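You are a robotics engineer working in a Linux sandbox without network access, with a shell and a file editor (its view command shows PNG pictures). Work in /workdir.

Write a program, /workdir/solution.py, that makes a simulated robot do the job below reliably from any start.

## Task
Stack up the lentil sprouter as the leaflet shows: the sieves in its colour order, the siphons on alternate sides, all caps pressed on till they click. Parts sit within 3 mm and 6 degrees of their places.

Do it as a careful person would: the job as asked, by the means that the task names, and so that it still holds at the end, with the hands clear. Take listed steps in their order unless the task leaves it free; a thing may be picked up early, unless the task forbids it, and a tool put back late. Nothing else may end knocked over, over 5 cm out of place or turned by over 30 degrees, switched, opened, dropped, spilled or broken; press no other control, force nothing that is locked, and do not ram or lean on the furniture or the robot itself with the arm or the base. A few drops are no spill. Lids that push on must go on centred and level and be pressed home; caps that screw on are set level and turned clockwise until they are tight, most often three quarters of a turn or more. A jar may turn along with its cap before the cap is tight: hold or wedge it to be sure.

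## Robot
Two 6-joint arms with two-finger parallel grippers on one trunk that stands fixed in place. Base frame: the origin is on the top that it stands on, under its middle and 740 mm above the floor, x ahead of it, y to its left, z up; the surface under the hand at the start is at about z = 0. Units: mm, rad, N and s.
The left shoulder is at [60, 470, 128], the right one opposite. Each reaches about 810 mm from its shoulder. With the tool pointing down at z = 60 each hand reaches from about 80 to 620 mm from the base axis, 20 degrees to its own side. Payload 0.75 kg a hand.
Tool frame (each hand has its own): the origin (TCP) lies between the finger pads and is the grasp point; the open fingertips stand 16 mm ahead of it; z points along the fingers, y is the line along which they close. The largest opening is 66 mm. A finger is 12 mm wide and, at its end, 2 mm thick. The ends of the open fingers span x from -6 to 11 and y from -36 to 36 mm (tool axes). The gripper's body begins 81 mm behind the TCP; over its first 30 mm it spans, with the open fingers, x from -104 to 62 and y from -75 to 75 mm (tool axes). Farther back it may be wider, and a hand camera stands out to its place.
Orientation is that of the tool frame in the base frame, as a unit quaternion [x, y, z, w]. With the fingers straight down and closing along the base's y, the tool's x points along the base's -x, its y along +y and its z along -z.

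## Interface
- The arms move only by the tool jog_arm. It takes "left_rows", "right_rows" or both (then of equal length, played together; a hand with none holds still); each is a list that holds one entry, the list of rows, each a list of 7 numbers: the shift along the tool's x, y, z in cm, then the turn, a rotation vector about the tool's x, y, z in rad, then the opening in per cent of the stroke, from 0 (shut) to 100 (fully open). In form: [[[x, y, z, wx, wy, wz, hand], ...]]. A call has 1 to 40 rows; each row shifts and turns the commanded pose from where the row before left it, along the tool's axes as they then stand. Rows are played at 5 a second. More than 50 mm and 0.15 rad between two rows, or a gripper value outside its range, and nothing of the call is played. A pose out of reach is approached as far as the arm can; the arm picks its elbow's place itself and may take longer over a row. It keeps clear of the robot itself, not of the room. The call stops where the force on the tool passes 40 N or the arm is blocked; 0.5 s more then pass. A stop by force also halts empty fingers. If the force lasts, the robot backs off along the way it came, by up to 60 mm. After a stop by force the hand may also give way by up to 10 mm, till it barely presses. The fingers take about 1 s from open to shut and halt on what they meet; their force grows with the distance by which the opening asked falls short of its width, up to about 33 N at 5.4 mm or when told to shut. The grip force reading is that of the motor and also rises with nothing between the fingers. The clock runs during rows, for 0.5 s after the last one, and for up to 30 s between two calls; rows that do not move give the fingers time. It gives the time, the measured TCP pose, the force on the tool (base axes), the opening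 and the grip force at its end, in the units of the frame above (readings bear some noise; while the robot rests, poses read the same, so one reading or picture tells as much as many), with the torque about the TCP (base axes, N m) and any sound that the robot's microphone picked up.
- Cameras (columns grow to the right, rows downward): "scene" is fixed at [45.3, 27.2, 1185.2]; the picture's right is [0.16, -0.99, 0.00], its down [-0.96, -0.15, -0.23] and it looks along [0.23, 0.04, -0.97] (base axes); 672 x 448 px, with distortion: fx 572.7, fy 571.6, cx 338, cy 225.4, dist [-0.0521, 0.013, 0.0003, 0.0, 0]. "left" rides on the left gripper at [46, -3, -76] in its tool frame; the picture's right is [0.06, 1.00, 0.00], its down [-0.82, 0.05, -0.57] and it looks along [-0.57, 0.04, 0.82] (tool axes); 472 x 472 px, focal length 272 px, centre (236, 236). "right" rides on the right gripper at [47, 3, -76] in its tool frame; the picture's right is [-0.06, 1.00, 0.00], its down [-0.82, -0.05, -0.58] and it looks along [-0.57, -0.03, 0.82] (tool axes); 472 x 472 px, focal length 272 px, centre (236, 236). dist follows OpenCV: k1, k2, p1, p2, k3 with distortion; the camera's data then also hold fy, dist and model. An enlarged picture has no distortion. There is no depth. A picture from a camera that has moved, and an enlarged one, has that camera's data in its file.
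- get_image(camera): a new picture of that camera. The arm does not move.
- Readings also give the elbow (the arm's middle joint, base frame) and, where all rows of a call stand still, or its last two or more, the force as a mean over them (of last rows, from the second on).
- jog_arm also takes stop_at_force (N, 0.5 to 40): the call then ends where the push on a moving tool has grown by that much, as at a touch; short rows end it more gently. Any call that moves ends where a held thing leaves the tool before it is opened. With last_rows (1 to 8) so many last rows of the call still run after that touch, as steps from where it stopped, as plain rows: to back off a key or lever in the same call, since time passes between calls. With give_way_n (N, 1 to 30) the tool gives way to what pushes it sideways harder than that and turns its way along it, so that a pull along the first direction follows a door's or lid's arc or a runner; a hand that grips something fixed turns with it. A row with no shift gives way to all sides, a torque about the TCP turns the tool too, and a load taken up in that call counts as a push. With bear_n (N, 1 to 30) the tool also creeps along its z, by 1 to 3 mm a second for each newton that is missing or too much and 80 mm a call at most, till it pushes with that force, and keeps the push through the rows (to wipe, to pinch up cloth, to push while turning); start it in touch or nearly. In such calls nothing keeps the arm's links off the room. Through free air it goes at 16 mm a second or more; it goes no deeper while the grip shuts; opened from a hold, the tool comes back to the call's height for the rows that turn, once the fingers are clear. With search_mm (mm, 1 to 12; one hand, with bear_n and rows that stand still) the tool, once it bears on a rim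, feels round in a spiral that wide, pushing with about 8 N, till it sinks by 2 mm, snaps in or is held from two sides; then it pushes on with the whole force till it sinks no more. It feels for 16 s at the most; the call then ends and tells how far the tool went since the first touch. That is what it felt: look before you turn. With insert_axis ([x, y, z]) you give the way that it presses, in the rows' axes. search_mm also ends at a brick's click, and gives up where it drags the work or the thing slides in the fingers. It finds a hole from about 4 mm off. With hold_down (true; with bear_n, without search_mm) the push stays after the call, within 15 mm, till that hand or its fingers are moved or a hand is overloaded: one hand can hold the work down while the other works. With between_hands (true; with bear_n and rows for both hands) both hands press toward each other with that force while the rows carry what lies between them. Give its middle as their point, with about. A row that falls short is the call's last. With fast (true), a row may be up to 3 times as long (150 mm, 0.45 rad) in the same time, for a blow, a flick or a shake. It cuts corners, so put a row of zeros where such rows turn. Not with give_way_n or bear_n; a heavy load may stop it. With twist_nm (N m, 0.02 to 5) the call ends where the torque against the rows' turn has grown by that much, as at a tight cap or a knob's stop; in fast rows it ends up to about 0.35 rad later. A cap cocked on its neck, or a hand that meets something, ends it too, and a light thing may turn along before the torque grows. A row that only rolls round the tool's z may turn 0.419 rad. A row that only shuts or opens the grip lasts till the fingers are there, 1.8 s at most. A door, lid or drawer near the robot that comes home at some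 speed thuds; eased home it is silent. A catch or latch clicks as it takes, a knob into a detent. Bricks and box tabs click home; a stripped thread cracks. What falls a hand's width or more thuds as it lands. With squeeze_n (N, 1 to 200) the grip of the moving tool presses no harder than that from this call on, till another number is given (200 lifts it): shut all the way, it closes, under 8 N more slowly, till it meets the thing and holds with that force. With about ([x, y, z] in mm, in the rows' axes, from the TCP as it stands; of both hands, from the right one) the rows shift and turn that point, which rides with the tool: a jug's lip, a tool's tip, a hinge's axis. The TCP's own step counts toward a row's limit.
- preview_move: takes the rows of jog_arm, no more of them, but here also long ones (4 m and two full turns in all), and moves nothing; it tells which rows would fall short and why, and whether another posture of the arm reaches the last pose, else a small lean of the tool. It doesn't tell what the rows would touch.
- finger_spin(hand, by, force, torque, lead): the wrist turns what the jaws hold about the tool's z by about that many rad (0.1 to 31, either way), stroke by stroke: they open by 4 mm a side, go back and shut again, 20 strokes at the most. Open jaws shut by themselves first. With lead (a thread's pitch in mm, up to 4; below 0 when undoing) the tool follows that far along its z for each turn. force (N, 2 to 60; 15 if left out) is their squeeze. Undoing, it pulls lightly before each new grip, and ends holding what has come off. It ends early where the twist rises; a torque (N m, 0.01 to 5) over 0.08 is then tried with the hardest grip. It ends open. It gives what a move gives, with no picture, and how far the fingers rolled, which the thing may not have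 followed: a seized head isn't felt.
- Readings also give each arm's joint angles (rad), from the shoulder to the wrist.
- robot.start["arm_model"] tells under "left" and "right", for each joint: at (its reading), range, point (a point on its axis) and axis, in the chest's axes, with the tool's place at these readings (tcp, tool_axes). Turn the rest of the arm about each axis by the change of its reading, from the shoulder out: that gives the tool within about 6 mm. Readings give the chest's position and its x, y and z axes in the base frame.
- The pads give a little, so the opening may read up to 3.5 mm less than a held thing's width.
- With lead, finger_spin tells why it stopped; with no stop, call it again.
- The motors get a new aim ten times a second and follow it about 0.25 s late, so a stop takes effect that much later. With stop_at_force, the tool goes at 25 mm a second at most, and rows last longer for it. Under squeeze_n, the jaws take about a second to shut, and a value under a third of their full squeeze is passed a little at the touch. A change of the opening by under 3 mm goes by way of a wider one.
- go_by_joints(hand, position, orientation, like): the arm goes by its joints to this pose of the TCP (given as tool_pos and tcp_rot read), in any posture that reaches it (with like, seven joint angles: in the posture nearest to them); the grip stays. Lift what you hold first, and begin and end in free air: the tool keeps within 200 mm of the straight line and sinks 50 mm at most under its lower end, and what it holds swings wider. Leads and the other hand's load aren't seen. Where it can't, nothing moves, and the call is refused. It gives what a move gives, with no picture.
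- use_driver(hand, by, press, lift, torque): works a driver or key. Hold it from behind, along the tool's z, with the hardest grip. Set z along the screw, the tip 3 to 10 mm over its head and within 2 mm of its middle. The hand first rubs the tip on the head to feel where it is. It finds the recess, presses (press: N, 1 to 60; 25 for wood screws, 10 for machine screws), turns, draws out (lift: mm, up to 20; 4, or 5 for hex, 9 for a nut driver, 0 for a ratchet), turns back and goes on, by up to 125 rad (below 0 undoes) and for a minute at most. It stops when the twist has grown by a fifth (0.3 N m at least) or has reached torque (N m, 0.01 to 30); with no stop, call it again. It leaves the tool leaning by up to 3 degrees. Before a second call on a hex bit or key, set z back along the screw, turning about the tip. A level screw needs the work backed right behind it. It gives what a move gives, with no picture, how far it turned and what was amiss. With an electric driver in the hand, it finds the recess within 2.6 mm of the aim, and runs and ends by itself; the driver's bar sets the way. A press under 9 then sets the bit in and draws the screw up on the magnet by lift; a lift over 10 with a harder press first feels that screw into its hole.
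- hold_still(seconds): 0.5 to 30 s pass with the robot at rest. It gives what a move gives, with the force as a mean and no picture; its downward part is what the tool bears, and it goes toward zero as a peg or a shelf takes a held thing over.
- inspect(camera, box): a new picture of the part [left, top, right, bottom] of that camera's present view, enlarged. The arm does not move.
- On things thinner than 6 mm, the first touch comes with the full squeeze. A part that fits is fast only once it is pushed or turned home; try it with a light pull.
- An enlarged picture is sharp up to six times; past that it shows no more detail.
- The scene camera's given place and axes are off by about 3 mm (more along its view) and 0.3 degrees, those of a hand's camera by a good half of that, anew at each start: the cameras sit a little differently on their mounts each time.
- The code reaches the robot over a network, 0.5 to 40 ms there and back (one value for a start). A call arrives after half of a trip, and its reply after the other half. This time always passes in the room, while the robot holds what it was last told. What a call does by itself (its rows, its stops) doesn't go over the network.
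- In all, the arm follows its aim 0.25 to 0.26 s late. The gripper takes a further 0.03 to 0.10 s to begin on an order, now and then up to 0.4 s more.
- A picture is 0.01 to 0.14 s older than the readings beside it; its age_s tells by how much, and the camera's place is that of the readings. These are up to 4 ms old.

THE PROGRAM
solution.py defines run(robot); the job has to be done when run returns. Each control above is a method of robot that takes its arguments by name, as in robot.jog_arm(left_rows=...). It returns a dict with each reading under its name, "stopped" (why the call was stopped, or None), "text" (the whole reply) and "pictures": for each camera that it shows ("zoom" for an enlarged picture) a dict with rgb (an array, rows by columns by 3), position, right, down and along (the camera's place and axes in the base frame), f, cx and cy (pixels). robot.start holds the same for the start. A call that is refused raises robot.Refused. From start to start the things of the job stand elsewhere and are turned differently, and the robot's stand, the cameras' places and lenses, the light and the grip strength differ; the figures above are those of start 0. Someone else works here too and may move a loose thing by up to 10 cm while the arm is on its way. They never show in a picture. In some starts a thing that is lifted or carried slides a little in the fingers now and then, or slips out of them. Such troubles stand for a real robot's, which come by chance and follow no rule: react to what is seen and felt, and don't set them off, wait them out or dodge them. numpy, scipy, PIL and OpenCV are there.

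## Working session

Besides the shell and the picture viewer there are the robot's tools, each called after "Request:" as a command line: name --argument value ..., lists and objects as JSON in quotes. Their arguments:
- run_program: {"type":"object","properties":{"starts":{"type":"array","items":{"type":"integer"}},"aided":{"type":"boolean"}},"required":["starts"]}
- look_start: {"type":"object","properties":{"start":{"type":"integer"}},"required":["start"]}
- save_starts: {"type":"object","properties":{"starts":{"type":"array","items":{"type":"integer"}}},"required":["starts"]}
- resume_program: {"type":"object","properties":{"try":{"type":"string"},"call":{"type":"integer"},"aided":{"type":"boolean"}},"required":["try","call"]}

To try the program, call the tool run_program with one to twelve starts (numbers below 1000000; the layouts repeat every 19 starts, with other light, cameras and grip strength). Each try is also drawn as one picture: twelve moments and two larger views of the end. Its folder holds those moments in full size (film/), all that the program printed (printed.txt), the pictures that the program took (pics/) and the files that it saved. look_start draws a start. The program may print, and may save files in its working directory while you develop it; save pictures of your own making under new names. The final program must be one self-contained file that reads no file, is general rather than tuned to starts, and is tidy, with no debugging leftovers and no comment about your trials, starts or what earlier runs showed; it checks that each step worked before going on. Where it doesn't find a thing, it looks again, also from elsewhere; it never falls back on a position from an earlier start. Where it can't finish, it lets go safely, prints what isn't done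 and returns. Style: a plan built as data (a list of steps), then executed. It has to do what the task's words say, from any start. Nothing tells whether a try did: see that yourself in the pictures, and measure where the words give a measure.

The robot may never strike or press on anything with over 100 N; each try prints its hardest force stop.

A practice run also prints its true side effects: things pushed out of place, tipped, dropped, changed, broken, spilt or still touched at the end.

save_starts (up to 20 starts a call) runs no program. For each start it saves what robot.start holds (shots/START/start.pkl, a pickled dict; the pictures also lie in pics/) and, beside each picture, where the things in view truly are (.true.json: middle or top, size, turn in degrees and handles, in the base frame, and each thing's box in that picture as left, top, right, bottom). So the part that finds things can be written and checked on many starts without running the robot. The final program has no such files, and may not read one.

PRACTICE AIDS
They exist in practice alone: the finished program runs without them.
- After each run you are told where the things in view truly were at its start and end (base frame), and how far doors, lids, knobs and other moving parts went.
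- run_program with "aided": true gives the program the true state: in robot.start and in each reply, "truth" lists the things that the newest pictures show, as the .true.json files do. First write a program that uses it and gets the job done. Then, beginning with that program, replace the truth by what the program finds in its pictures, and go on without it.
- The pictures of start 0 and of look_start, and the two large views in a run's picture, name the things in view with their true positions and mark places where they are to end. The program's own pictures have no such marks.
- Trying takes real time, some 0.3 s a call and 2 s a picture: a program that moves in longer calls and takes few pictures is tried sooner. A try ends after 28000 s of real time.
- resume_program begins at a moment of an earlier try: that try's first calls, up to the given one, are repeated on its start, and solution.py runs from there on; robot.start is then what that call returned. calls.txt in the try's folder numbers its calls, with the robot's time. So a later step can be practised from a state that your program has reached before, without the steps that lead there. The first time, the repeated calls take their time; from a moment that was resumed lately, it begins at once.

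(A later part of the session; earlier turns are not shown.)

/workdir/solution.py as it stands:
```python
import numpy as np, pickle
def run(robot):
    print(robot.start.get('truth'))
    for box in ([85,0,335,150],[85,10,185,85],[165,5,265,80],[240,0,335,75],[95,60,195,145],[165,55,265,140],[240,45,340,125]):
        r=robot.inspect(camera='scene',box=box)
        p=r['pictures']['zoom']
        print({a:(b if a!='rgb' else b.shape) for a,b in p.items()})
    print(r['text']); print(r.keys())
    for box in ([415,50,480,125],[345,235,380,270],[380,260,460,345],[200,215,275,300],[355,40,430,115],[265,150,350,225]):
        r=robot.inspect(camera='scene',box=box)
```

Request:
run_program --starts '[10]' --aided true

```text
start 10: the program ran to its end; ended at 0 s after 13 calls; force stops 0; side effects: none; picture: runs/003_start10/film.png
truly, at the start (base frame, mm): drip pan middle [393.0, 70.0, 20.0], turned -90.0 degrees; sprouting tray middle [124.0, -102.0, 20.0], turned -51.0 degrees; green seed sieve middle [138.0, 208.0, 9.0], turned -104.0 degrees; sprouting tray middle [233.0, -304.0, 20.0], turned 41.0 degrees; orange seed sieve middle [302.0, 214.0, 9.0], turned -100.0 degrees; sprouting tray middle [395.0, -150.0, 20.0], turned -86.0 degrees; blue seed sieve middle [417.0, 447.0, 9.0], turned -135.0 degrees; sprouting tray middle [411.0, -408.0, 20.0], turned -154.0 degrees; yellow seed sieve middle [468.0, 267.0, 9.0], turned -75.0 degrees; sprouting tray middle [600.0, -153.0, 20.0], turned -47.0 degrees; purple seed sieve middle [211.0, 408.0, 9.0], turned -8.0 degrees; sprouter lid middle [560.0, -268.0, 15.0], turned 142.0 degrees; watering funnel middle [243.0, -13.0, 21.0], turned -104.0 degrees; siphon cap middle [361.0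, 282.0, 9.0], turned 61.0 degrees; siphon cap middle [308.0, -35.0, 9.0], turned -99.0 degrees; siphon cap middle [200.0, 33.0, 9.0], turned -146.0 degrees
truly, at the end (base frame, mm): drip pan middle [393.0, 70.0, 20.0], turned -90.0 degrees; sprouting tray middle [124.0, -102.0, 20.0], turned -51.0 degrees; green seed sieve middle [138.0, 208.0, 9.0], turned -104.0 degrees; sprouting tray middle [233.0, -304.0, 20.0], turned 41.0 degrees; orange seed sieve middle [302.0, 214.0, 9.0], turned -100.0 degrees; sprouting tray middle [395.0, -150.0, 20.0], turned -86.0 degrees; blue seed sieve middle [417.0, 447.0, 9.0], turned -135.0 degrees; sprouting tray middle [411.0, -408.0, 20.0], turned -154.0 degrees; yellow seed sieve middle [468.0, 267.0, 9.0], turned -75.0 degrees; sprouting tray middle [600.0, -153.0, 20.0], turned -47.0 degrees; purple seed sieve middle [211.0, 408.0, 9.0], turned -8.0 degrees; sprouter lid middle [560.0, -268.0, 15.0], turned 142.0 degrees; watering funnel middle [243.0, -13.0, 21.0], turned -104.0 degrees; siphon cap middle [361.0, 282.0, 9.0], turned 61.0 degrees; siphon cap middle [308.0, -35.0, 9.0], turned -99.0 degrees; siphon cap middle [200.0, 33.0, 9.0], turned -146.0 degrees
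, {'name': 'watering funnel', 'centre': [243.0, -13.0, 21.0], 'size': [50.0, 50.0, 42.0], 'yaw': -104.0, 'tilt': 180, 'foot_top_z': [0.0, 42.0]}, {'name': 'siphon cap', 'centre': [361.0, 282.0, 9.0], 'size': [15.0, 15.0, 18.0], 'yaw': 61.0, 'tilt': 0, 'foot_top_z': [0.0, 19.0]}, {'name': 'siphon cap', 'centre': [308.0, -35.0, 9.0], 'size': [15.0, 15.0, 18.0], 'yaw': -99.0, 'tilt': 0, 'foot_top_z': [0.0, 19.0]}, {'name': 'siphon cap', 'centre': [200.0, 33.0, 9.0], 'size': [15.0, 15.0, 18.0], 'yaw': -146.0, 'tilt': 0, 'foot_top_z': [0.0, 19.0]}]
{'position': array([  37.2,   81.2, 1133.7]), 'right': array([-0.2001, -0.9798,  0.    ]), 'down': array([-0.9505,  0.1941, -0.2426]), 'along': array([ 0.2377, -0.0485, -0.9701]), 'f': 1512.4, 'cx': 679.8, 'cy': 616.4, 'age_s': 0.047, 'rgb': (448, 672, 3)}
{'position': array([  37.2,   81.2, 1133.7]), 'right': array([-0.2001, -0.9798,  0.    ]), 'down': array([-0.9505,  0.1941, -0.2426]), 'along': array([ 0.2377, -0.0485, -0.9701]), 'f': 3291.1, 'cx': 1518.0, 'cy': 1262.0, 'age_s': 0.033, 'rgb': (448, 672, 3)}
{'position': array([  37.2,   81.2, 1133.7]), 'right': array([-0.2001, -0.9798,  0.    ]), 'down': array([-0.9505,  0.1941, -0.2426]), 'along': array([ 0.2377, -0.0485, -0.9701]), 'f': 3319.5, 'cx': 1056.0, 'cy': 1296.1, 'age_s': 0.02, 'rgb': (448, 672, 3)}
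{'position': array([  37.2,   81.2, 1133.7]), 'right': array([-0.2001, -0.9798,  0.    ]), 'down': array([-0.9505,  0.1941, -0.2426]), 'along': array([ 0.2377, -0.0485, -0.9701]), 'f': 3341.1, 'cx': 633.3, 'cy': 1330.3, 'age_s': 0.03, 'rgb': (448, 672, 3)}
{'position': array([  37.2,   81.2, 1133.7]), 'right': array([-0.2001, -0.9798,  0.    ]), 'down': array([-0.9505,  0.1941, -0.2426]), 'along': array([ 0.2377, -0.0485, -0.9701]), 'f': 2947.5, 'cx': 1339.4, 'cy': 864.5, 'age_s': 0.05, 'rgb': (448, 672, 3)}
{'position': array([  37.2,   81.2, 1133.7]), 'right': array([-0.2001, -0.9798,  0.    ]), 'down': array([-0.9505,  0.1941, -0.2426]), 'along': array([ 0.2377, -0.0485, -0.9701]), 'f': 2961.7, 'cx': 976.5, 'cy': 891.2, 'age_s': 0.026, 'rgb': (448, 672, 3)}
{'position': array([  37.2,   81.2, 1133.7]), 'right': array([-0.2001, -0.9798,  0.    ]), 'down': array([-0.9505,  0.1941, -0.2426]), 'along': array([ 0.2377, -0.0485, -0.9701]), 'f': 3159.3, 'cx': 602.5, 'cy': 1004.0, 'age_s': 0.046, 'rgb': (448, 672, 3)}
5.52 times; it has an f, cx and cy of its own
dict_keys(['stopped', 'text', '5.52 times; it has an f, cx and cy of its own', 'truth', 'pictures'])
```

```bash
cd /workdir; ls -R runs/003_start10; cat runs/003_start10/calls.txt; cat > dev/tile.py <<'E'
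import sys,numpy as np,cv2
def tile(files,out,cols=2,scale=1.0,label=True):
    ims=[]
    for f in files:
        im=cv2.imread(f) if isinstance(f,str) else f
        if scale!=1: im=cv2.resize(im,None,fx=scale,fy=scale,interpolation=cv2.INTER_AREA if scale<1 else cv2.INTER_CUBIC)
        if label and isinstance(f,str): cv2.putText(im,f.split('/')[-1][:-4],(3,14),0,0.45,(0,255,255),1)
        ims.append(im)
    h=max(i.shape[0] for i in ims); w=max(i.shape[1] for i in ims)
    rows=(len(ims)+cols-1)//cols
    M=np.zeros((rows*h,cols*w,3),np.uint8)
    for k,i in enumerate(ims): M[k//cols*h:k//cols*h+i.shape[0],k%cols*w:k%cols*w+i.shape[1]]=i
    cv2.imwrite(out,M)
if __name__=='__main__':
    tile(sys.argv[4:],sys.argv[1],int(sys.argv[2]),float(sys.argv[3]))
E
python3 dev/tile.py view/a.png 2 1 $(ls runs/003_start10/pics/*zoom.png | sed -n 2,7p);python3 dev/tile.py view/b.png 2 1 $(ls runs/003_start10/pics/*zoom.png | sed -n 8,13p)
```

```text
runs/003_start10:
calls.txt
film
film.png
pics
printed.txt
solution.py

runs/003_start10/film:
00_0s.png
01_0s.png
02_0s.png
03_0s.png
04_0s.png
05_0s.png
06_0s.png
07_0s.png
08_0s.png
09_0s.png
10_0s.png
11_0s.png

runs/003_start10/pics:
000_left.json
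000_left.png
000_right.json
000_right.png
000_scene.json
000_scene.png
001_zoom.json
001_zoom.png
002_zoom.json
002_zoom.png
003_zoom.json
003_zoom.png
004_zoom.json
004_zoom.png
005_zoom.json
005_zoom.png
006_zoom.json
006_zoom.png
007_zoom.json
007_zoom.png
008_zoom.json
008_zoom.png
009_zoom.json
009_zoom.png
010_zoom.json
010_zoom.png
011_zoom.json
011_zoom.png
012_zoom.json
012_zoom.png
013_zoom.json
013_zoom.png
1 0.0 s inspect
2 0.1 s inspect
3 0.1 s inspect
4 0.1 s inspect
5 0.1 s inspect
6 0.1 s inspect
7 0.1 s inspect
8 0.1 s inspect
9 0.1 s inspect
10 0.2 s inspect
11 0.2 s inspect
12 0.2 s inspect
13 0.2 s inspect
```

View /workdir/view/a.png

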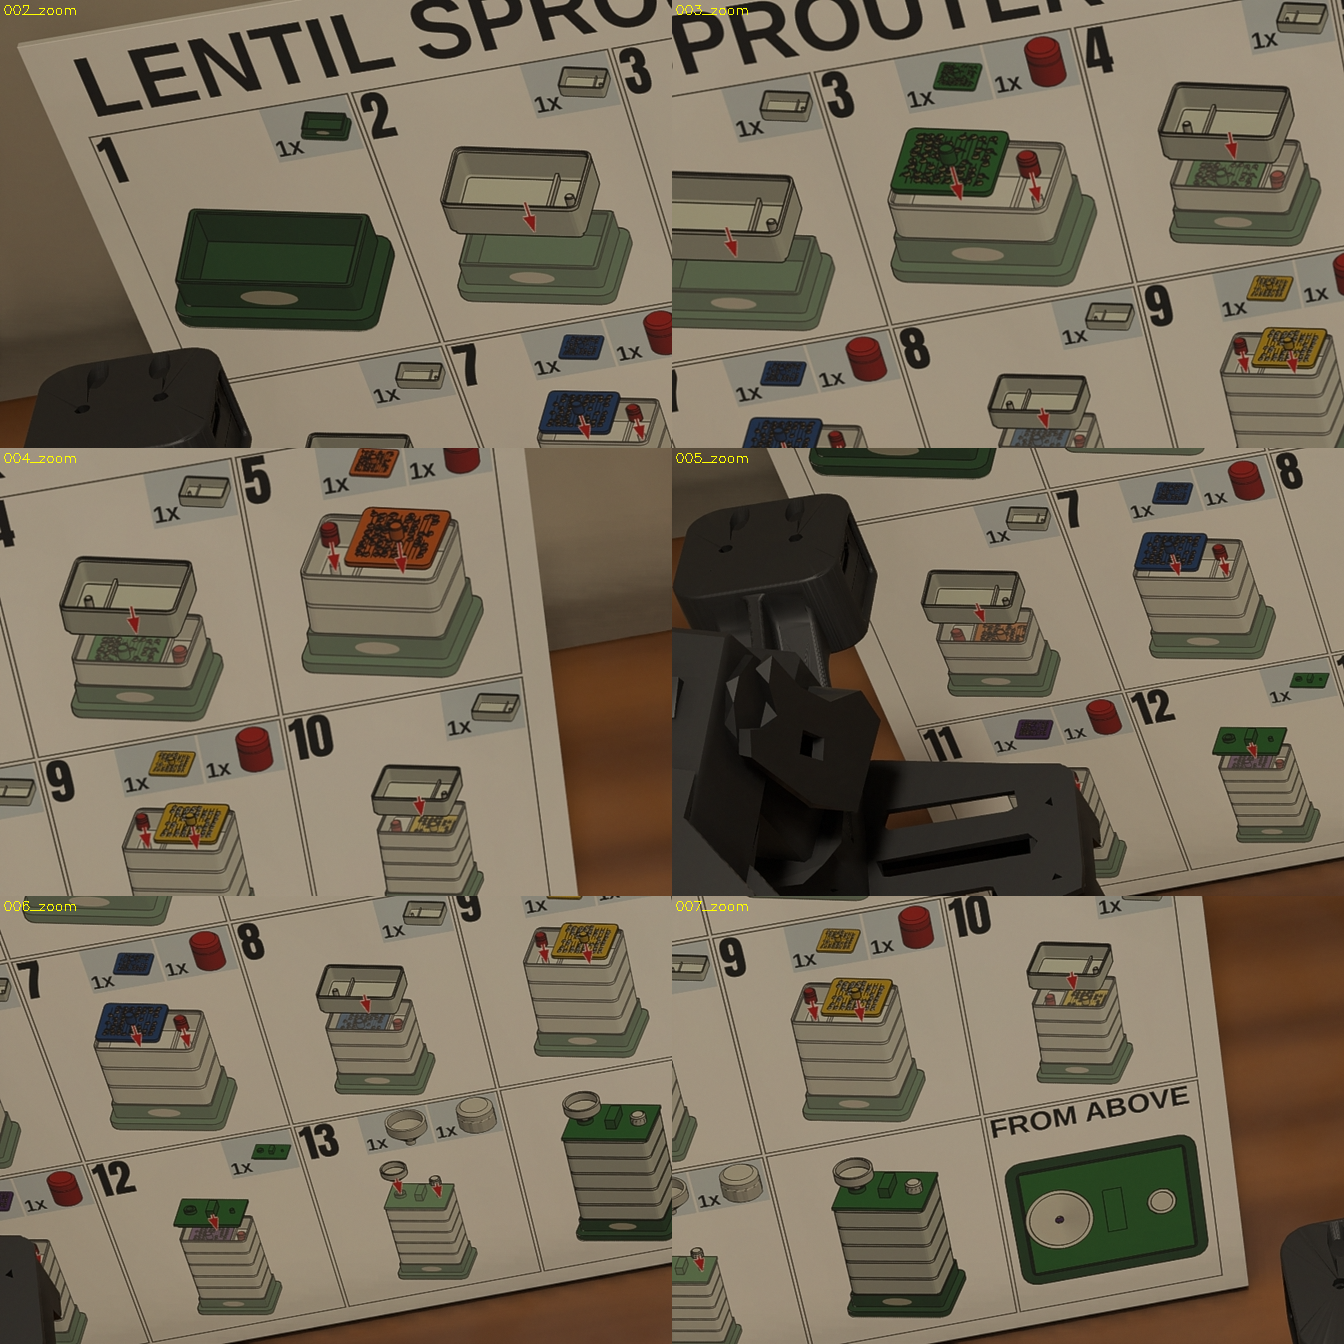

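View /workdir/view/b.png

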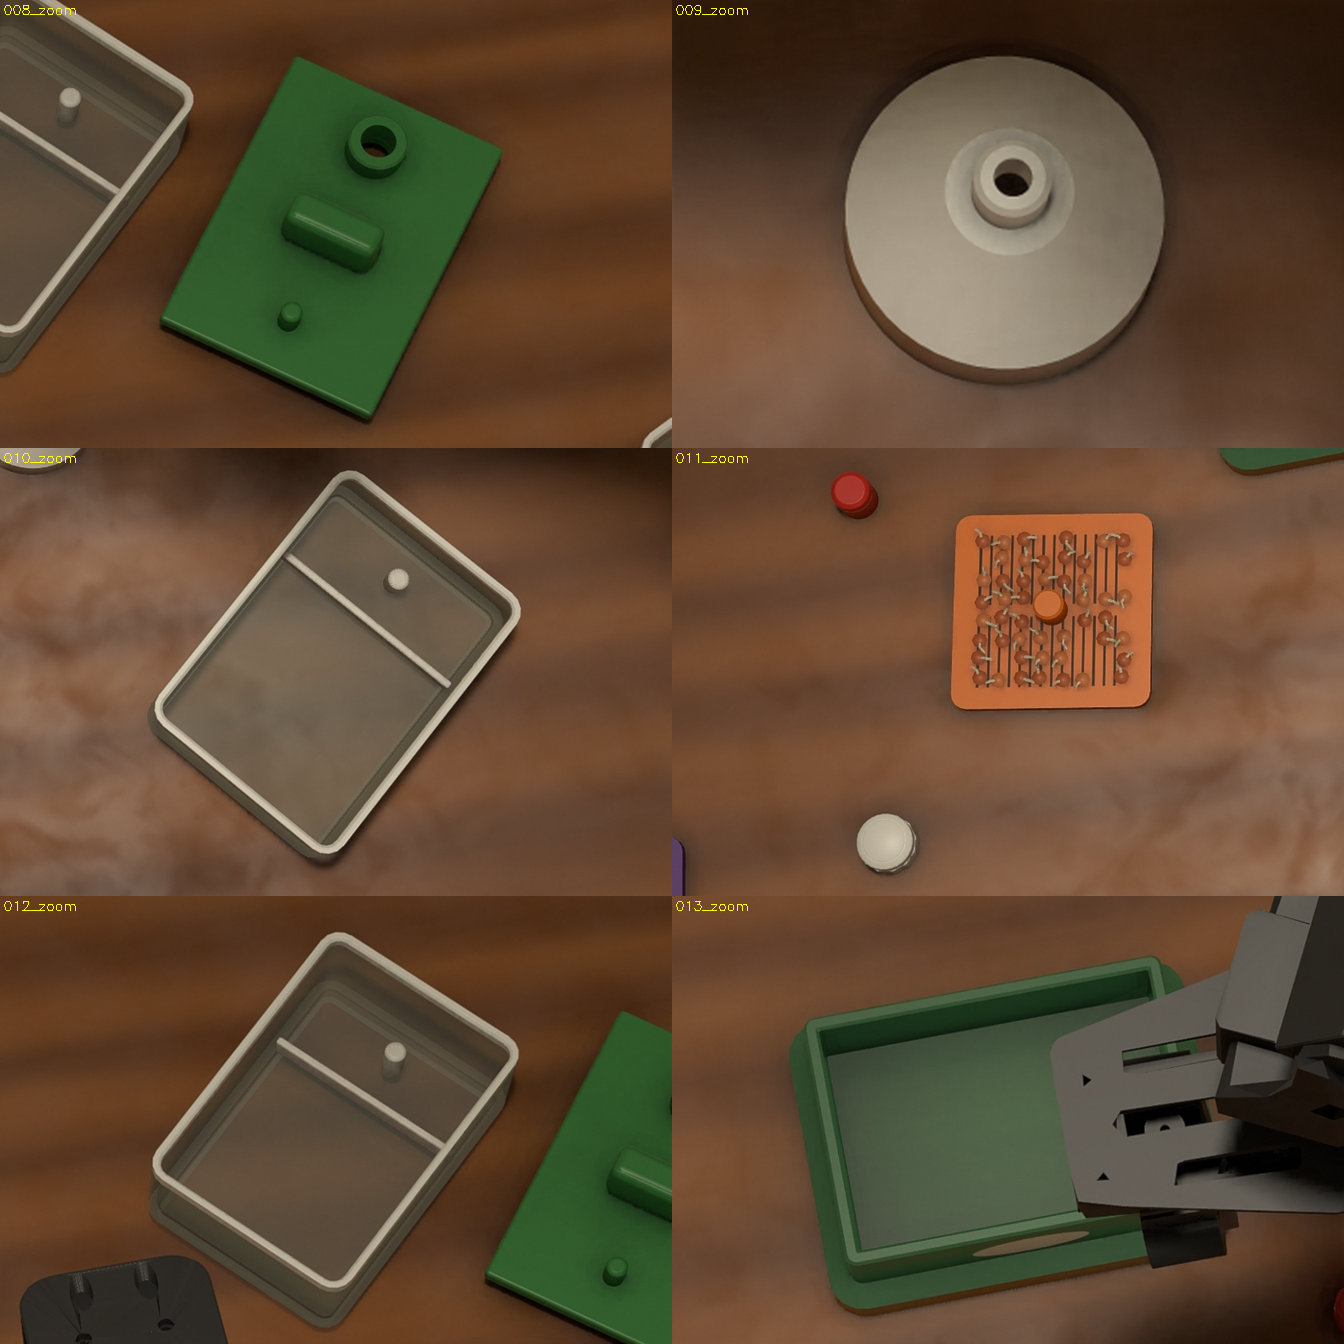

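View /workdir/runs/003_start10/film.png

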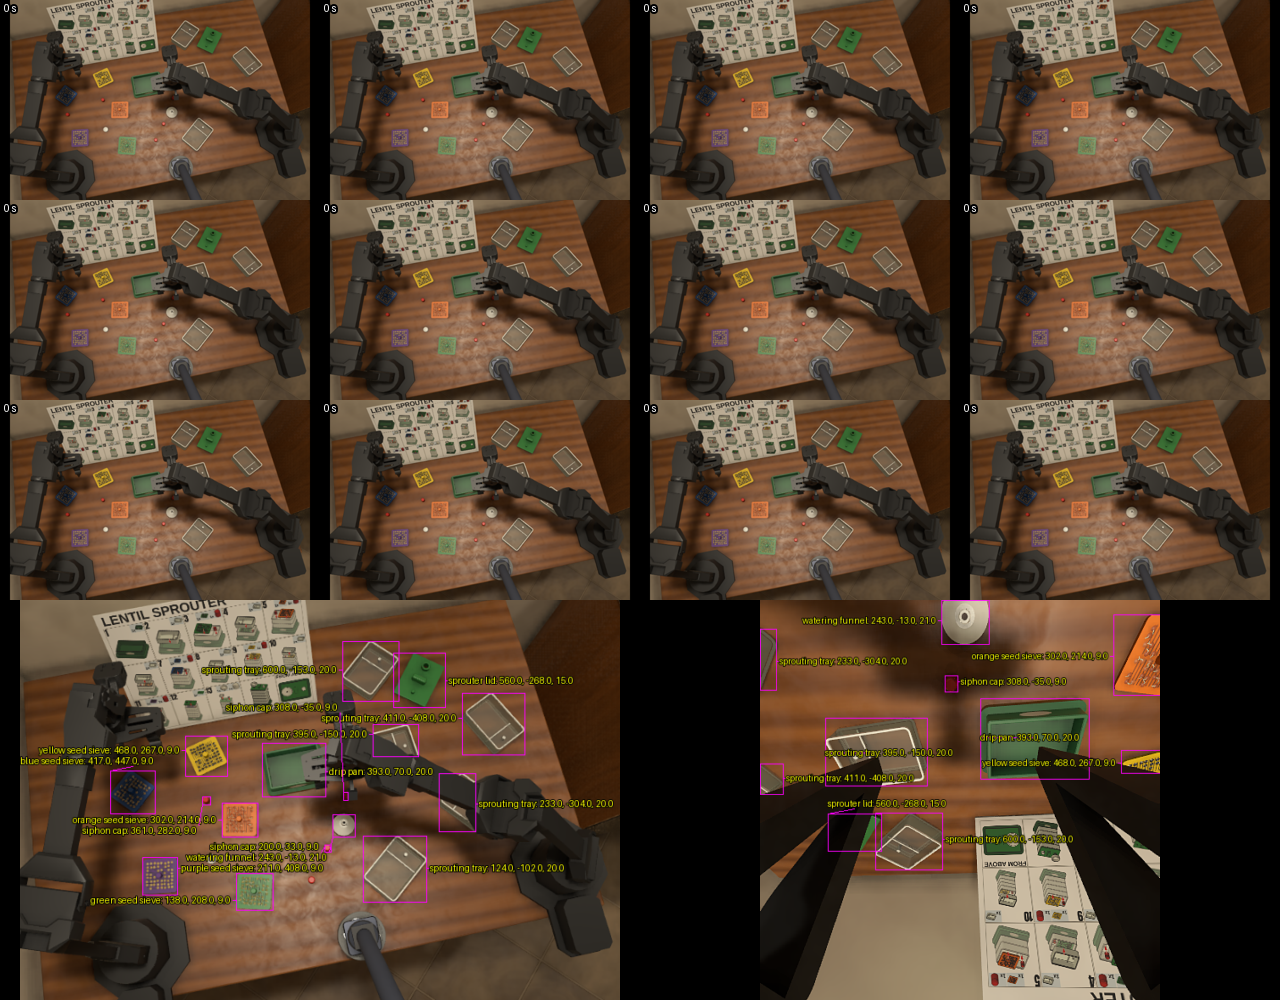

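```bash
cd /workdir; cat > dev/lib0.py <<'E'
import numpy as np, pickle, time
from scipy.spatial.transform import Rotation as Rot
np.set_printoptions(precision=2,suppress=True,linewidth=200)
def pose(R,p):
    T=np.eye(4);T[:3,:3]=R;T[:3,3]=p;return T
def rv(v): return Rot.from_rotvec(v).as_matrix()
def lg(R): return Rot.from_matrix(R).as_rotvec()
DOWN=np.diag([-1.,1,-1])
def down(yaw,pitch=0): return rv([0,0,np.radians(yaw)])@DOWN@rv([0,np.radians(pitch),0])
LOG=[]
class Arm:
    def __init__(s,robot,name):
        s.robot=robot;s.name=name;s.r=robot.start;s.cmd=s.read();s.open=100
    def read(s,r=None):
        r=r or s.r
        return pose(Rot.from_quat(r[s.name+'_tcp_rot']).as_matrix(),r[s.name+'_tool_pos'])
    def rows(s,T,step=30,turn=0.12,hold=0,open=None):
        if open is not None: s.open=open
        d=T[:3,3]-s.cmd[:3,3]; w=lg(s.cmd[:3,:3].T@T[:3,:3])
        n=max(1,int(np.ceil(max(np.linalg.norm(d)/step,np.linalg.norm(w)/turn))))
        rows=[];R=s.cmd[:3,:3]
        for i in range(n):
            rows.append([*(R.T@d/n/10),*(w/n),s.open]);R=R@rv(w/n)
        rows+=[[0]*6+[s.open]]*hold
        return [[float(v) for v in r] for r in rows]
    def go(s,T,step=30,turn=0.12,hold=0,open=None,tag='',**kw):
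        rows=s.rows(T,step,turn,hold,open)
        t=time.time()
        for k in range(0,len(rows),40):
            s.r=s.robot.jog_arm(**{s.name+'_rows':[rows[k:k+40]]},**kw)
        s.cmd=T.copy()
        s.show(tag,time.time()-t)
        return s.r
    def show(s,tag,dt=0):
        M=s.read();r=s.r
        print(tag,s.name[0],'t%.1f'%r['time'],'rt%.1f'%dt,'p',M[:3,3],'e',M[:3,3]-s.cmd[:3,3],np.degrees(lg(M[:3,:3]@s.cmd[:3,:3].T)),'F',r[s.name+'_force'],'g',r[s.name+'_finger_gap'],r[s.name+'_grip_force'],r['stopped'],r.get('sound',''))
        LOG.append((tag,s.name,s.cmd.copy(),{k:v for k,v in r.items() if k!='pictures'}))
    def by(s,d,**kw):
        T=s.cmd.copy();T[:3,3]+=d;return s.go(T,**kw)
def save(): pickle.dump(LOG,open('log.pkl','wb'))
E
cat > dev/e1.py <<'E'
def run(robot):
    R=Arm(robot,'right');L=Arm(robot,'left')
    for i in range(3): r=R.by([0,0,0],tag='zero')
    print(r['text']);print(r.keys(),r['pictures'].keys(),type(r['pictures']))
    R.go(pose(down(0),[350,-200,200]),tag='go')
    for i in range(2): r=R.by([0,0,0],tag='zero')
    for i in range(6): r=R.by([1,0,0],tag='x+1')
    for i in range(8): r=R.by([-1,0,0],tag='x-1')
    for i in range(6): r=R.by([0,1,0],tag='y+1')
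    for i in range(8): r=R.by([0,-1,0],tag='y-1')
    for i in range(6): r=R.by([0,0,1],tag='z+1')
    for i in range(8): r=R.by([0,0,-1],tag='z-1')
    t=time.time();r=robot.get_image(camera='right');print(time.time()-t,r['text'],r.keys())
    R.by([0,0,0],open=0,tag='shut');robot.get_image(camera='right')
    R.by([0,0,0],open=30,tag='30');robot.get_image(camera='right')
    R.by([0,0,0],open=60,tag='60');robot.get_image(camera='right')
    R.by([0,0,0],open=100,tag='100')
    r=robot.inspect(camera='right',box=[136,100,336,300]);print(r['text'],{a:(b if a!='rgb' else b.shape) for a,b in r['pictures']['zoom'].items()})
    r=robot.preview_move(right_rows=[[[0,0,0,0,0,3,100]]]);print(r)
    r=robot.preview_move(right_rows=[[[-50,0,0,0,0,0,100]]]);print(r)
    save()
E
cat dev/lib0.py dev/e1.py > solution.py
```

```text
(no output)
```

Request:
run_program --starts '[10]' --aided true

```text
start 10: the program ran to its end; ended at 40 s after 59 calls; force stops 0; side effects: none; picture: runs/004_start10/film.png
truly, at the start (base frame, mm): drip pan middle [393.0, 70.0, 20.0], turned -90.0 degrees; sprouting tray middle [124.0, -102.0, 20.0], turned -51.0 degrees; green seed sieve middle [138.0, 208.0, 9.0], turned -104.0 degrees; sprouting tray middle [233.0, -304.0, 20.0], turned 41.0 degrees; orange seed sieve middle [302.0, 214.0, 9.0], turned -100.0 degrees; sprouting tray middle [395.0, -150.0, 20.0], turned -86.0 degrees; blue seed sieve middle [417.0, 447.0, 9.0], turned -135.0 degrees; sprouting tray middle [411.0, -408.0, 20.0], turned -154.0 degrees; yellow seed sieve middle [468.0, 267.0, 9.0], turned -75.0 degrees; sprouting tray middle [600.0, -153.0, 20.0], turned -47.0 degrees; purple seed sieve middle [211.0, 408.0, 9.0], turned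 -8.0 degrees; sprouter lid middle [560.0, -268.0, 15.0], turned 142.0 degrees; watering funnel middle [243.0, -13.0, 21.0], turned -104.0 degrees; siphon cap middle [361.0, 282.0, 9.0], turned 61.0 degrees; siphon cap middle [308.0, -35.0, 9.0], turned -99.0 degrees; siphon cap middle [200.0, 33.0, 9.0], turned -146.0 degrees
truly, at the end (base frame, mm): drip pan middle [393.0, 70.0, 20.0], turned -90.0 degrees; sprouting tray middle [124.0, -102.0, 20.0], turned -51.0 degrees; green seed sieve middle [138.0, 208.0, 9.0], turned -104.0 degrees; sprouting tray middle [233.0, -304.0, 20.0], turned 41.0 degrees; orange seed sieve middle [302.0, 214.0, 9.0], turned -100.0 degrees; sprouting tray middle [395.0, -150.0, 20.0], turned -86.0 degrees; blue seed sieve middle [417.0, 447.0, 9.0], turned -135.0 degrees; sprouting tray middle [411.0, -408.0, 20.0], turned -154.0 degrees; yellow seed sieve middle [468.0, 267.0, 9.0], turned -75.0 degrees; sprouting tray middle [600.0, -153.0, 20.0], turned -47.0 degrees; purple seed sieve middle [211.0, 408.0, 9.0], turned -8.0 degrees; sprouter lid middle [560.0, -268.0, 15.0], turned 142.0 degrees; watering funnel middle [243.0, -13.0, 21.0], turned -104.0 degrees; siphon cap middle [361.0, 282.0, 9.0], turned 61.0 degrees; siphon cap middle [308.0, -35.0, 9.0], turned -99.0 degrees; siphon cap middle [200.0, 33.0, 9.0], turned -146.0 degrees
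rt by 317.0 mm and 0.0 rad; no clear posture reaches the last pose from here)', 'right hand would fall short': 'row 1 (row 1: the arm is stretched; short by 317.0 mm and 0.0 rad; no clear posture reaches the last pose from here)', 'truth': [{'name': 'drip pan', 'centre': [393.0, 70.0, 20.0], 'size': [140.0, 105.0, 40.0], 'yaw': -90.0, 'tilt': 0, 'foot_top_z': [0.0, 40.0]}, {'name': 'sprouting tray', 'centre': [124.0, -102.0, 20.0], 'size': [120.0, 85.0, 40.0], 'yaw': -51.0, 'tilt': 0, 'foot_top_z': [0.0, 40.0]}, {'name': 'green seed sieve', 'centre': [138.0, 208.0, 9.0], 'size': [76.0, 76.0, 18.0], 'yaw': -104.0, 'tilt': 0, 'foot_top_z': [0.0, 19.0]}, {'name': 'sprouting tray', 'centre': [233.0, -304.0, 20.0], 'size': [120.0, 85.0, 40.0], 'yaw': 41.0, 'tilt': 0, 'foot_top_z': [0.0, 40.0]}, {'name': 'orange seed sieve', 'centre': [302.0, 214.0, 9.0], 'size': [76.0, 76.0, 18.0], 'yaw': -100.0, 'tilt': 0, 'foot_top_z': [0.0, 19.0]}, {'name': 'sprouting tray', 'centre': [395.0, -150.0, 20.0], 'size': [120.0, 85.0, 40.0], 'yaw': -86.0, 'tilt': 0, 'foot_top_z': [0.0, 40.0]}, {'name': 'blue seed sieve', 'centre': [417.0, 447.0, 9.0], 'size': [76.0, 76.0, 18.0], 'yaw': -135.0, 'tilt': 0, 'foot_top_z': [0.0, 19.0]}, {'name': 'sprouting tray', 'centre': [411.0, -408.0, 20.0], 'size': [120.0, 85.0, 40.0], 'yaw': -154.0, 'tilt': 0, 'foot_top_z': [0.0, 40.0]}, {'name': 'yellow seed sieve', 'centre': [468.0, 267.0, 9.0], 'size': [76.0, 76.0, 18.0], 'yaw': -75.0, 'tilt': 0, 'foot_top_z': [0.0, 19.0]}, {'name': 'sprouting tray', 'centre': [600.0, -153.0, 20.0], 'size': [120.0, 85.0, 40.0], 'yaw': -47.0, 'tilt': 0, 'foot_top_z': [0.0, 40.0]}, {'name': 'purple seed sieve', 'centre': [211.0, 408.0, 9.0], 'size': [76.0, 76.0, 18.0], 'yaw': -8.0, 'tilt': 0, 'foot_top_z': [0.0, 19.0]}, {'name':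 'sprouter lid', 'centre': [560.0, -268.0, 15.0], 'size': [120.0, 85.0, 30.0], 'yaw': 142.0, 'tilt': 0, 'foot_top_z': [0.0, 30.0]}, {'name': 'watering funnel', 'centre': [243.0, -13.0, 21.0], 'size': [50.0, 50.0, 42.0], 'yaw': -104.0, 'tilt': 180, 'foot_top_z': [0.0, 42.0]}, {'name': 'siphon cap', 'centre': [361.0, 282.0, 9.0], 'size': [15.0, 15.0, 18.0], 'yaw': 61.0, 'tilt': 0, 'foot_top_z': [0.0, 19.0]}, {'name': 'siphon cap', 'centre': [308.0, -35.0, 9.0], 'size': [15.0, 15.0, 18.0], 'yaw': -99.0, 'tilt': 0, 'foot_top_z': [0.0, 19.0]}, {'name': 'siphon cap', 'centre': [200.0, 33.0, 9.0], 'size': [15.0, 15.0, 18.0], 'yaw': -146.0, 'tilt': 0, 'foot_top_z': [0.0, 19.0]}], 'pictures': {}}
```

```bash
cd /workdir; d=$(ls -d runs/* | tail -1); cat $d/printed.txt | cut -c1-600; ls $d $d/pics | head -30
```

```text
zero r t0.7 rt0.4 p [289.2 -24.7 257.1] e [ 0.5  0.6 -3.4] [-0.34  0.11  0.  ] F [4.3, 9.4, 6.3] g 66.2 0.0 None 
zero r t1.4 rt0.3 p [289.2 -24.7 257.1] e [ 0.5  0.6 -3.4] [-0.34  0.11  0.  ] F [4.7, 8.7, 5.9] g 66.2 0.1 None 
zero r t2.2 rt0.3 p [289.2 -24.8 256.7] e [ 0.5  0.5 -3.8] [-0.46  0.11  0.  ] F [6.8, 11.0, 6.3] g 66.2 0.1 None 
time: 2.2
left_tool_pos: [413.2, 349.5, 244.6]
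left_tcp_rot: [0.0, 1.0, 0.002, -0.004]
left_force: [-3.0, 0.8, -2.0]
left_mean force: [-3.5, 1.4, -2.71]
left_ft_torque: [-0.1, -0.19, -0.01]
left_finger_gap: 66.3
left_grip_force: 0.1
left_joint angles: [0.33, 0.056, 0.0, 1.449, -0.002, 1.648, 0.328]
left_elbow: [131.2, 445.2, 425.9]
right_tool_pos: [289.2, -24.8, 256.7]
right_tcp_rot: [-0.001, 1.0, -0.01, -0.005]
right_force: [6.8, 11.0, 6.3]
right_mean force: [5.06, 9.56, 5.64]
right_ft_torque: [-0.19, 0.12, 0.04]
right_finger_gap: 66.2
right_grip_force: 0.1
right_joint angles: [1.094, 0.695, 0.0, 0.407, 0.002, 2.063, 1.093]
right_elbow: [167.9, -258.1, 321.7]
right joints allow a turn about the tool's z of: [1.92, -4.014]
chest position: [-0.2, -0.1, 127.9]
chest axes: [[1.0, 0.0, 0.0], [0.0, 1.0, 0.0], [0.0, 0.0, 1.0]]
dict_keys(['stopped', 'text', 'time', 'left_tool_pos', 'left_tcp_rot', 'left_force', 'left_mean force', 'left_ft_torque', 'left_finger_gap', 'left_grip_force', 'left_joint angles', 'left_elbow', 'right_tool_pos', 'right_tcp_rot', 'right_force', 'right_mean force', 'right_ft_torque', 'right_finger_gap', 'right_grip_force', 'right_joint angles', 'right_elbow', "right joints allow a turn about the tool's z of", 'chest position', 'chest axes', 'truth', 'pictures']) dict_keys([]) <class 'dict'>
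go r t4.1 rt0.8 p [ 348.8 -197.6  192.9] e [-1.2  2.4 -7.1] [-0.46  0.69  0.23] F [6.9, 7.9, 2.3] g 66.2 0.1 None 
zero r t4.8 rt0.4 p [ 348.5 -198.3  192.3] e [-1.5  1.7 -7.7] [-0.46  0.69  0.23] F [7.3, 8.8, 3.3] g 66.2 0.1 None 
zero r t5.5 rt0.4 p [ 348.5 -198.4  192.3] e [-1.5  1.6 -7.7] [-0.46  0.69  0.23] F [7.4, 7.5, 2.8] g 66.2 0.0 None 
x+1 r t6.2 rt0.9 p [ 349.6 -199.5  192.3] e [-1.4  0.5 -7.7] [-0.46  0.69  0.23] F [1.8, 1.6, -1.1] g 66.2 0.2 None 
x+1 r t7.0 rt0.4 p [ 350.2 -200.2  192.5] e [-1.8 -0.2 -7.5] [-0.46  0.69  0.23] F [1.3, 2.4, -1.4] g 66.2 0.1 None 
x+1 r t7.7 rt0.4 p [ 350.7 -200.7  192.7] e [-2.3 -0.7 -7.3] [-0.34  0.57  0.23] F [-0.7, -0.7, -3.7] g 66.2 0.0 None 
x+1 r t8.4 rt0.3 p [ 352.4 -201.8  193.6] e [-1.6 -1.8 -6.4] [-0.23  0.57  0.23] F [-3.5, -2.2, -4.6] g 66.2 0.0 None 
x+1 r t9.1 rt0.5 p [ 352.9 -201.3  194.8] e [-2.1 -1.3 -5.2] [-0.11  0.34  0.23] F [-3.2, -1.9, -5.8] g 66.2 0.1 None 
x+1 r t9.8 rt0.5 p [ 353.7 -200.9  196.5] e [-2.3 -0.9 -3.5] [0.   0.34 0.23] F [-3.0, -3.2, -4.0] g 66.2 0.0 None 
x-1 r t10.5 rt0.5 p [ 354.  -201.2  196.7] e [-1.  -1.2 -3.3] [0.   0.34 0.23] F [-0.5, -0.2, -3.1] g 66.2 0.1 None 
x-1 r t11.2 rt0.9 p [ 354.  -201.1  196.9] e [ 0.  -1.1 -3.1] [0.   0.23 0.23] F [-1.6, -2.3, -3.4] g 66.2 0.1 None 
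x-1 r t12.0 rt0.3 p [ 353.9 -200.9  197. ] e [ 0.9 -0.9 -3. ] [0.11 0.23 0.23] F [-0.3, -1.4, -2.9] g 66.2 0.1 None 
x-1 r t12.7 rt0.4 p [ 353.9 -201.   197.2] e [ 1.9 -1.  -2.8] [0.11 0.23 0.23] F [2.6, 1.3, -1.4] g 66.2 0.1 None 
x-1 r t13.4 rt0.5 p [ 352.7 -200.8  196.8] e [ 1.7 -0.8 -3.2] [0.   0.34 0.23] F [7.8, 6.2, 3.4] g 66.2 0.1 None 
x-1 r t14.1 rt0.4 p [ 352.5 -200.8  196.7] e [ 2.5 -0.8 -3.3] [0.   0.34 0.23] F [7.0, 6.3, 2.5] g 66.2 0.1 None 
x-1 r t14.8 rt0.4 p [ 351.7 -199.6  196.8] e [ 2.7  0.4 -3.2] [0.   0.34 0.23] F [8.2, 6.3, 1.6] g 66.2 0.0 None 
x-1 r t15.5 rt0.4 p [ 350.4 -199.8  195.5] e [ 2.4  0.2 -4.5] [-0.23  0.46  0.23] F [8.7, 7.3, 2.2] g 66.2 0.1 None 
y+1 r t16.3 rt1.0 p [ 350.  -199.4  195.5] e [ 2.  -0.4 -4.5] [-0.23  0.46  0.23] F [3.4, 4.4, 0.5] g 66.2 0.1 None 
y+1 r t17.0 rt0.5 p [ 349.2 -198.5  195.7] e [ 1.2 -0.5 -4.3] [-0.23  0.46  0.23] F [2.1, 1.2, -1.2] g 66.2 0.0 None 
y+1 r t17.7 rt0.6 p [ 349.1 -198.3  195.9] e [ 1.1 -1.3 -4.1] [-0.11  0.46  0.23] F [-0.4, -0.1, -3.9] g 66.2 0.1 None 
y+1 r t18.4 rt0.5 p [ 349.1 -198.3  196.1] e [ 1.1 -2.3 -3.9] [-0.11  0.34  0.23] F [0.2, -0.4, -2.9] g 66.2 0.0 None 
y+1 r t19.1 rt0.5 p [ 348.4 -197.4  196.7] e [ 0.4 -2.4 -3.3] [-0.11  0.34  0.23] F [-3.6, -3.9, -4.4] g 66.2 0.2 None 
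y+1 r t19.8 rt0.4 p [ 348.8 -196.7  197.7] e [ 0.8 -2.7 -2.3] [0.   0.34 0.23] F [-3.3, -3.6, -5.6] g 66.2 0.1 None 
y-1 r t20.6 rt0.3 p [ 348.9 -196.5  198.1] e [ 0.9 -1.5 -1.9] [0.11 0.23 0.23] F [-1.9, -2.3, -3.6] g 66.2 0.0 None 
y-1 r t21.3 rt0.8 p [ 349.  -196.5  198.2] e [ 1.  -0.5 -1.8] [0.11 0.23 0.23] F [0.4, 1.7, -1.1] g 66.2 0.1 None 
y-1 r t22.0 rt0.5 p [ 349.  -196.6  198.3] e [ 1.   0.4 -1.7] [0.11 0.23 0.23] F [3.2, 3.3, 0.7] g 66.2 0.1 None 
y-1 r t22.7 rt0.5 p [ 349.6 -197.3  198.1] e [ 1.6  0.7 -1.9] [0.11 0.23 0.23] F [4.0, 5.1, 2.5] g 66.2 0.0 None 
y-1 r t23.4 rt0.3 p [ 349.6 -197.5  198. ] e [ 1.6  1.5 -2. ] [0.11 0.23 0.23] F [5.8, 5.8, 3.1] g 66.2 0.0 None 
y-1 r t24.1 rt0.4 p [ 349.3 -198.9  197. ] e [ 1.3  1.1 -3. ] [-0.11  0.46  0.23] F [5.9, 6.9, 2.8] g 66.2 0.0 None 
y-1 r t24.8 rt0.4 p [ 348.5 -199.9  194.6] e [ 0.5  1.1 -5.4] [-0.23  0.69  0.23] F [7.3, 7.2, 2.4] g 66.2 0.0 None 
y-1 r t25.6 rt0.4 p [ 348.5 -200.7  194.7] e [ 0.5  1.3 -5.3] [-0.23  0.69  0.23] F [7.5, 7.9, 1.9] g 66.2 0.1 None 
z+1 r t26.3 rt0.9 p [ 348.4 -201.   194.4] e [ 0.4  1.  -6.6] [-0.34  0.69  0.23] F [7.2, 7.6, 1.6] g 66.2 0.0 None 
z+1 r t27.0 rt0.4 p [ 348.4 -201.   194.5] e [ 0.4  1.  -7.5] [-0.34  0.69  0.23] F [3.2, 3.6, -1.2] g 66.2 0.0 None 
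z+1 r t27.7 rt0.5 p [ 348.  -201.2  194.8] e [ 0.   0.8 -8.2] [-0.34  0.69  0.23] F [3.5, 2.5, -2.2] g 66.2 0.1 None 
z+1 r t28.4 rt0.5 p [ 347.4 -201.9  195.2] e [-0.6  0.1 -8.8] [-0.46  0.92  0.23] F [1.2, 2.2, -4.4] g 66.2 0.1 None 
z+1 r t29.1 rt0.5 p [ 346.8 -202.6  195.7] e [-1.2 -0.6 -9.3] [-0.57  1.03  0.23] F [0.6, 1.2, -3.8] g 66.2 0.0 None 
z+1 r t29.9 rt0.4 p [ 346.9 -202.3  197.4] e [-1.1 -0.3 -8.6] [-0.57  1.03  0.23] F [0.0, 0.0, -5.4] g 66.2 0.0 None 
z-1 r t30.6 rt0.4 p [ 347.  -202.3  197.8] e [-1.  -0.3 -7.2] [-0.57  0.92  0.23] F [1.0, 2.0, -3.1] g 66.2 0.0 None 
z-1 r t31.3 rt0.4 p [ 347.2 -202.3  198.1] e [-0.8 -0.3 -5.9] [-0.46  0.92  0.23] F [2.1, 2.7, -1.7] g 66.2 0.2 None 
z-1 r t32.0 rt0.7 p [ 347.4 -202.2  198.3] e [-0.6 -0.2 -4.7] [-0.46  0.8   0.23] F [3.7, 3.7, -1.0] g 66.2 0.0 None 
z-1 r t32.7 rt0.5 p [ 347.7 -202.   198.3] e [-0.3  0.  -3.7] [-0.46  0.69  0.23] F [4.5, 3.4, 0.6] g 66.2 0.1 None 
z-1 r t33.4 rt0.5 p [ 348.3 -201.2  198.4] e [ 0.3  0.8 -2.6] [-0.23  0.46  0.23] F [4.7, 5.9, 2.6] g 66.2 0.0 None 
z-1 r t34.1 rt0.3 p [ 348.3 -201.2  198.3] e [ 0.3  0.8 -1.7] [-0.11  0.46  0.23] F [5.1, 5.0, 1.5] g 66.2 0.0 None 
z-1 r t34.9 rt0.3 p [ 348.6 -201.1  197.5] e [ 0.6  0.9 -1.5] [-0.11  0.34  0.23] F [6.2, 6.5, 3.1] g 66.2 0.1 None 
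z-1 r t35.6 rt0.3 p [ 348.7 -201.   197.1] e [ 0.7  1.  -0.9] [0.   0.34 0.23] F [5.9, 6.4, 2.9] g 66.2 0.0 None 
0.5393681526184082 taken dict_keys(['stopped', 'text', 'taken', 'truth', 'pictures'])
shut r t37.1 rt0.6 p [ 348.9 -200.5  196.6] e [ 0.9  1.5 -1.4] [0.34 0.57 0.11] F [2.7, 2.4, -1.0] g 0.2 26.6 None 
30 r t38.2 rt0.5 p [ 349.  -201.   196.7] e [ 1.   1.  -1.3] [0.23 0.46 0.11] F [1.0, 1.2, -1.2] g 20.0 0.1 None 
60 r t39.1 rt0.5 p [ 348.7 -201.4  196.5] e [ 0.7  0.6 -1.5] [0.23 0.46 0.11] F [6.1, 5.4, 2.2] g 40.1 0.0 None 
100 r t40.3 rt0.5 p [ 348.7 -201.5  196.5] e [ 0.7  0.5 -1.5] [0.23 0.46 0.11] F [5.4, 5.8, 2.8] g 65.8 0.0 None 
2.36 times; it has an f, cx and cy of its own {'position': array([ 302.9, -199.4,  272.9]), 'right': array([0.06, 1.  , 0.  ]), 'down': array([ 0.82, -0.05,  0.57]), 'along': array([ 0.57, -0.03, -0.82]), 'f': 641.4, 'cx': 236.0, 'cy': 321.0, 'age_s': 0.054, 'rgb': (472, 472, 3)}
{'stopped': None, 'text': 'right hand would fall short: row 1 (row 1: joint 6 at its end (1 is at the shoulder); short by 1.0 mm and 0.681 rad; another posture of the arm reaches the last pose)', 'right hand would fall short': 'row 1 (row 1: joint 6 at its end (1 is at the shoulder); short by 1.0 mm and 0.681 rad; another posture of the arm reaches the last pose)', 'truth': [{'name': 'drip pan', 'centre': [393.0, 70.0, 20.0], 'size': [140.0, 105.0, 40.0], 'yaw': -90.0, 'tilt': 0, 'foot_top_z': [0.0, 40.0]}, {'name': 'sprouting tray', 'centre': [124.0, -102.0, 20.0], 'size': [120.0, 85.0, 40.0]
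{'stopped': None, 'text': 'right hand would fall short: row 1 (row 1: the arm is stretched; short by 317.0 mm and 0.0 rad; no clear posture reaches the last pose from here)', 'right hand would fall short': 'row 1 (row 1: the arm is stretched; short by 317.0 mm and 0.0 rad; no clear posture reaches the last pose from here)', 'truth': [{'name': 'drip pan', 'centre': [393.0, 70.0, 20.0], 'size': [140.0, 105.0, 40.0], 'yaw': -90.0, 'tilt': 0, 'foot_top_z': [0.0, 40.0]}, {'name': 'sprouting tray', 'centre': [124.0, -102.0, 20.0], 'size': [120.0, 85.0, 40.0], 'yaw': -51.0, 'tilt': 0, 'foot_top_z': [
runs/004_start10:
calls.txt
film
film.png
log.pkl
pics
printed.txt
solution.py

runs/004_start10/pics:
000_left.json
000_left.png
000_right.json
000_right.png
000_scene.json
000_scene.png
055_right.json
055_right.png
058_right.json
058_right.png
060_right.json
060_right.png
062_right.json
062_right.png
064_zoom.json
064_zoom.png
```

```bash
cd /workdir; d=$(ls -d runs/* | tail -1); python3 dev/tile.py view/a.png 3 1 $d/pics/0[56]*.png $d/pics/000_left.png
```

```text
(no output)
```

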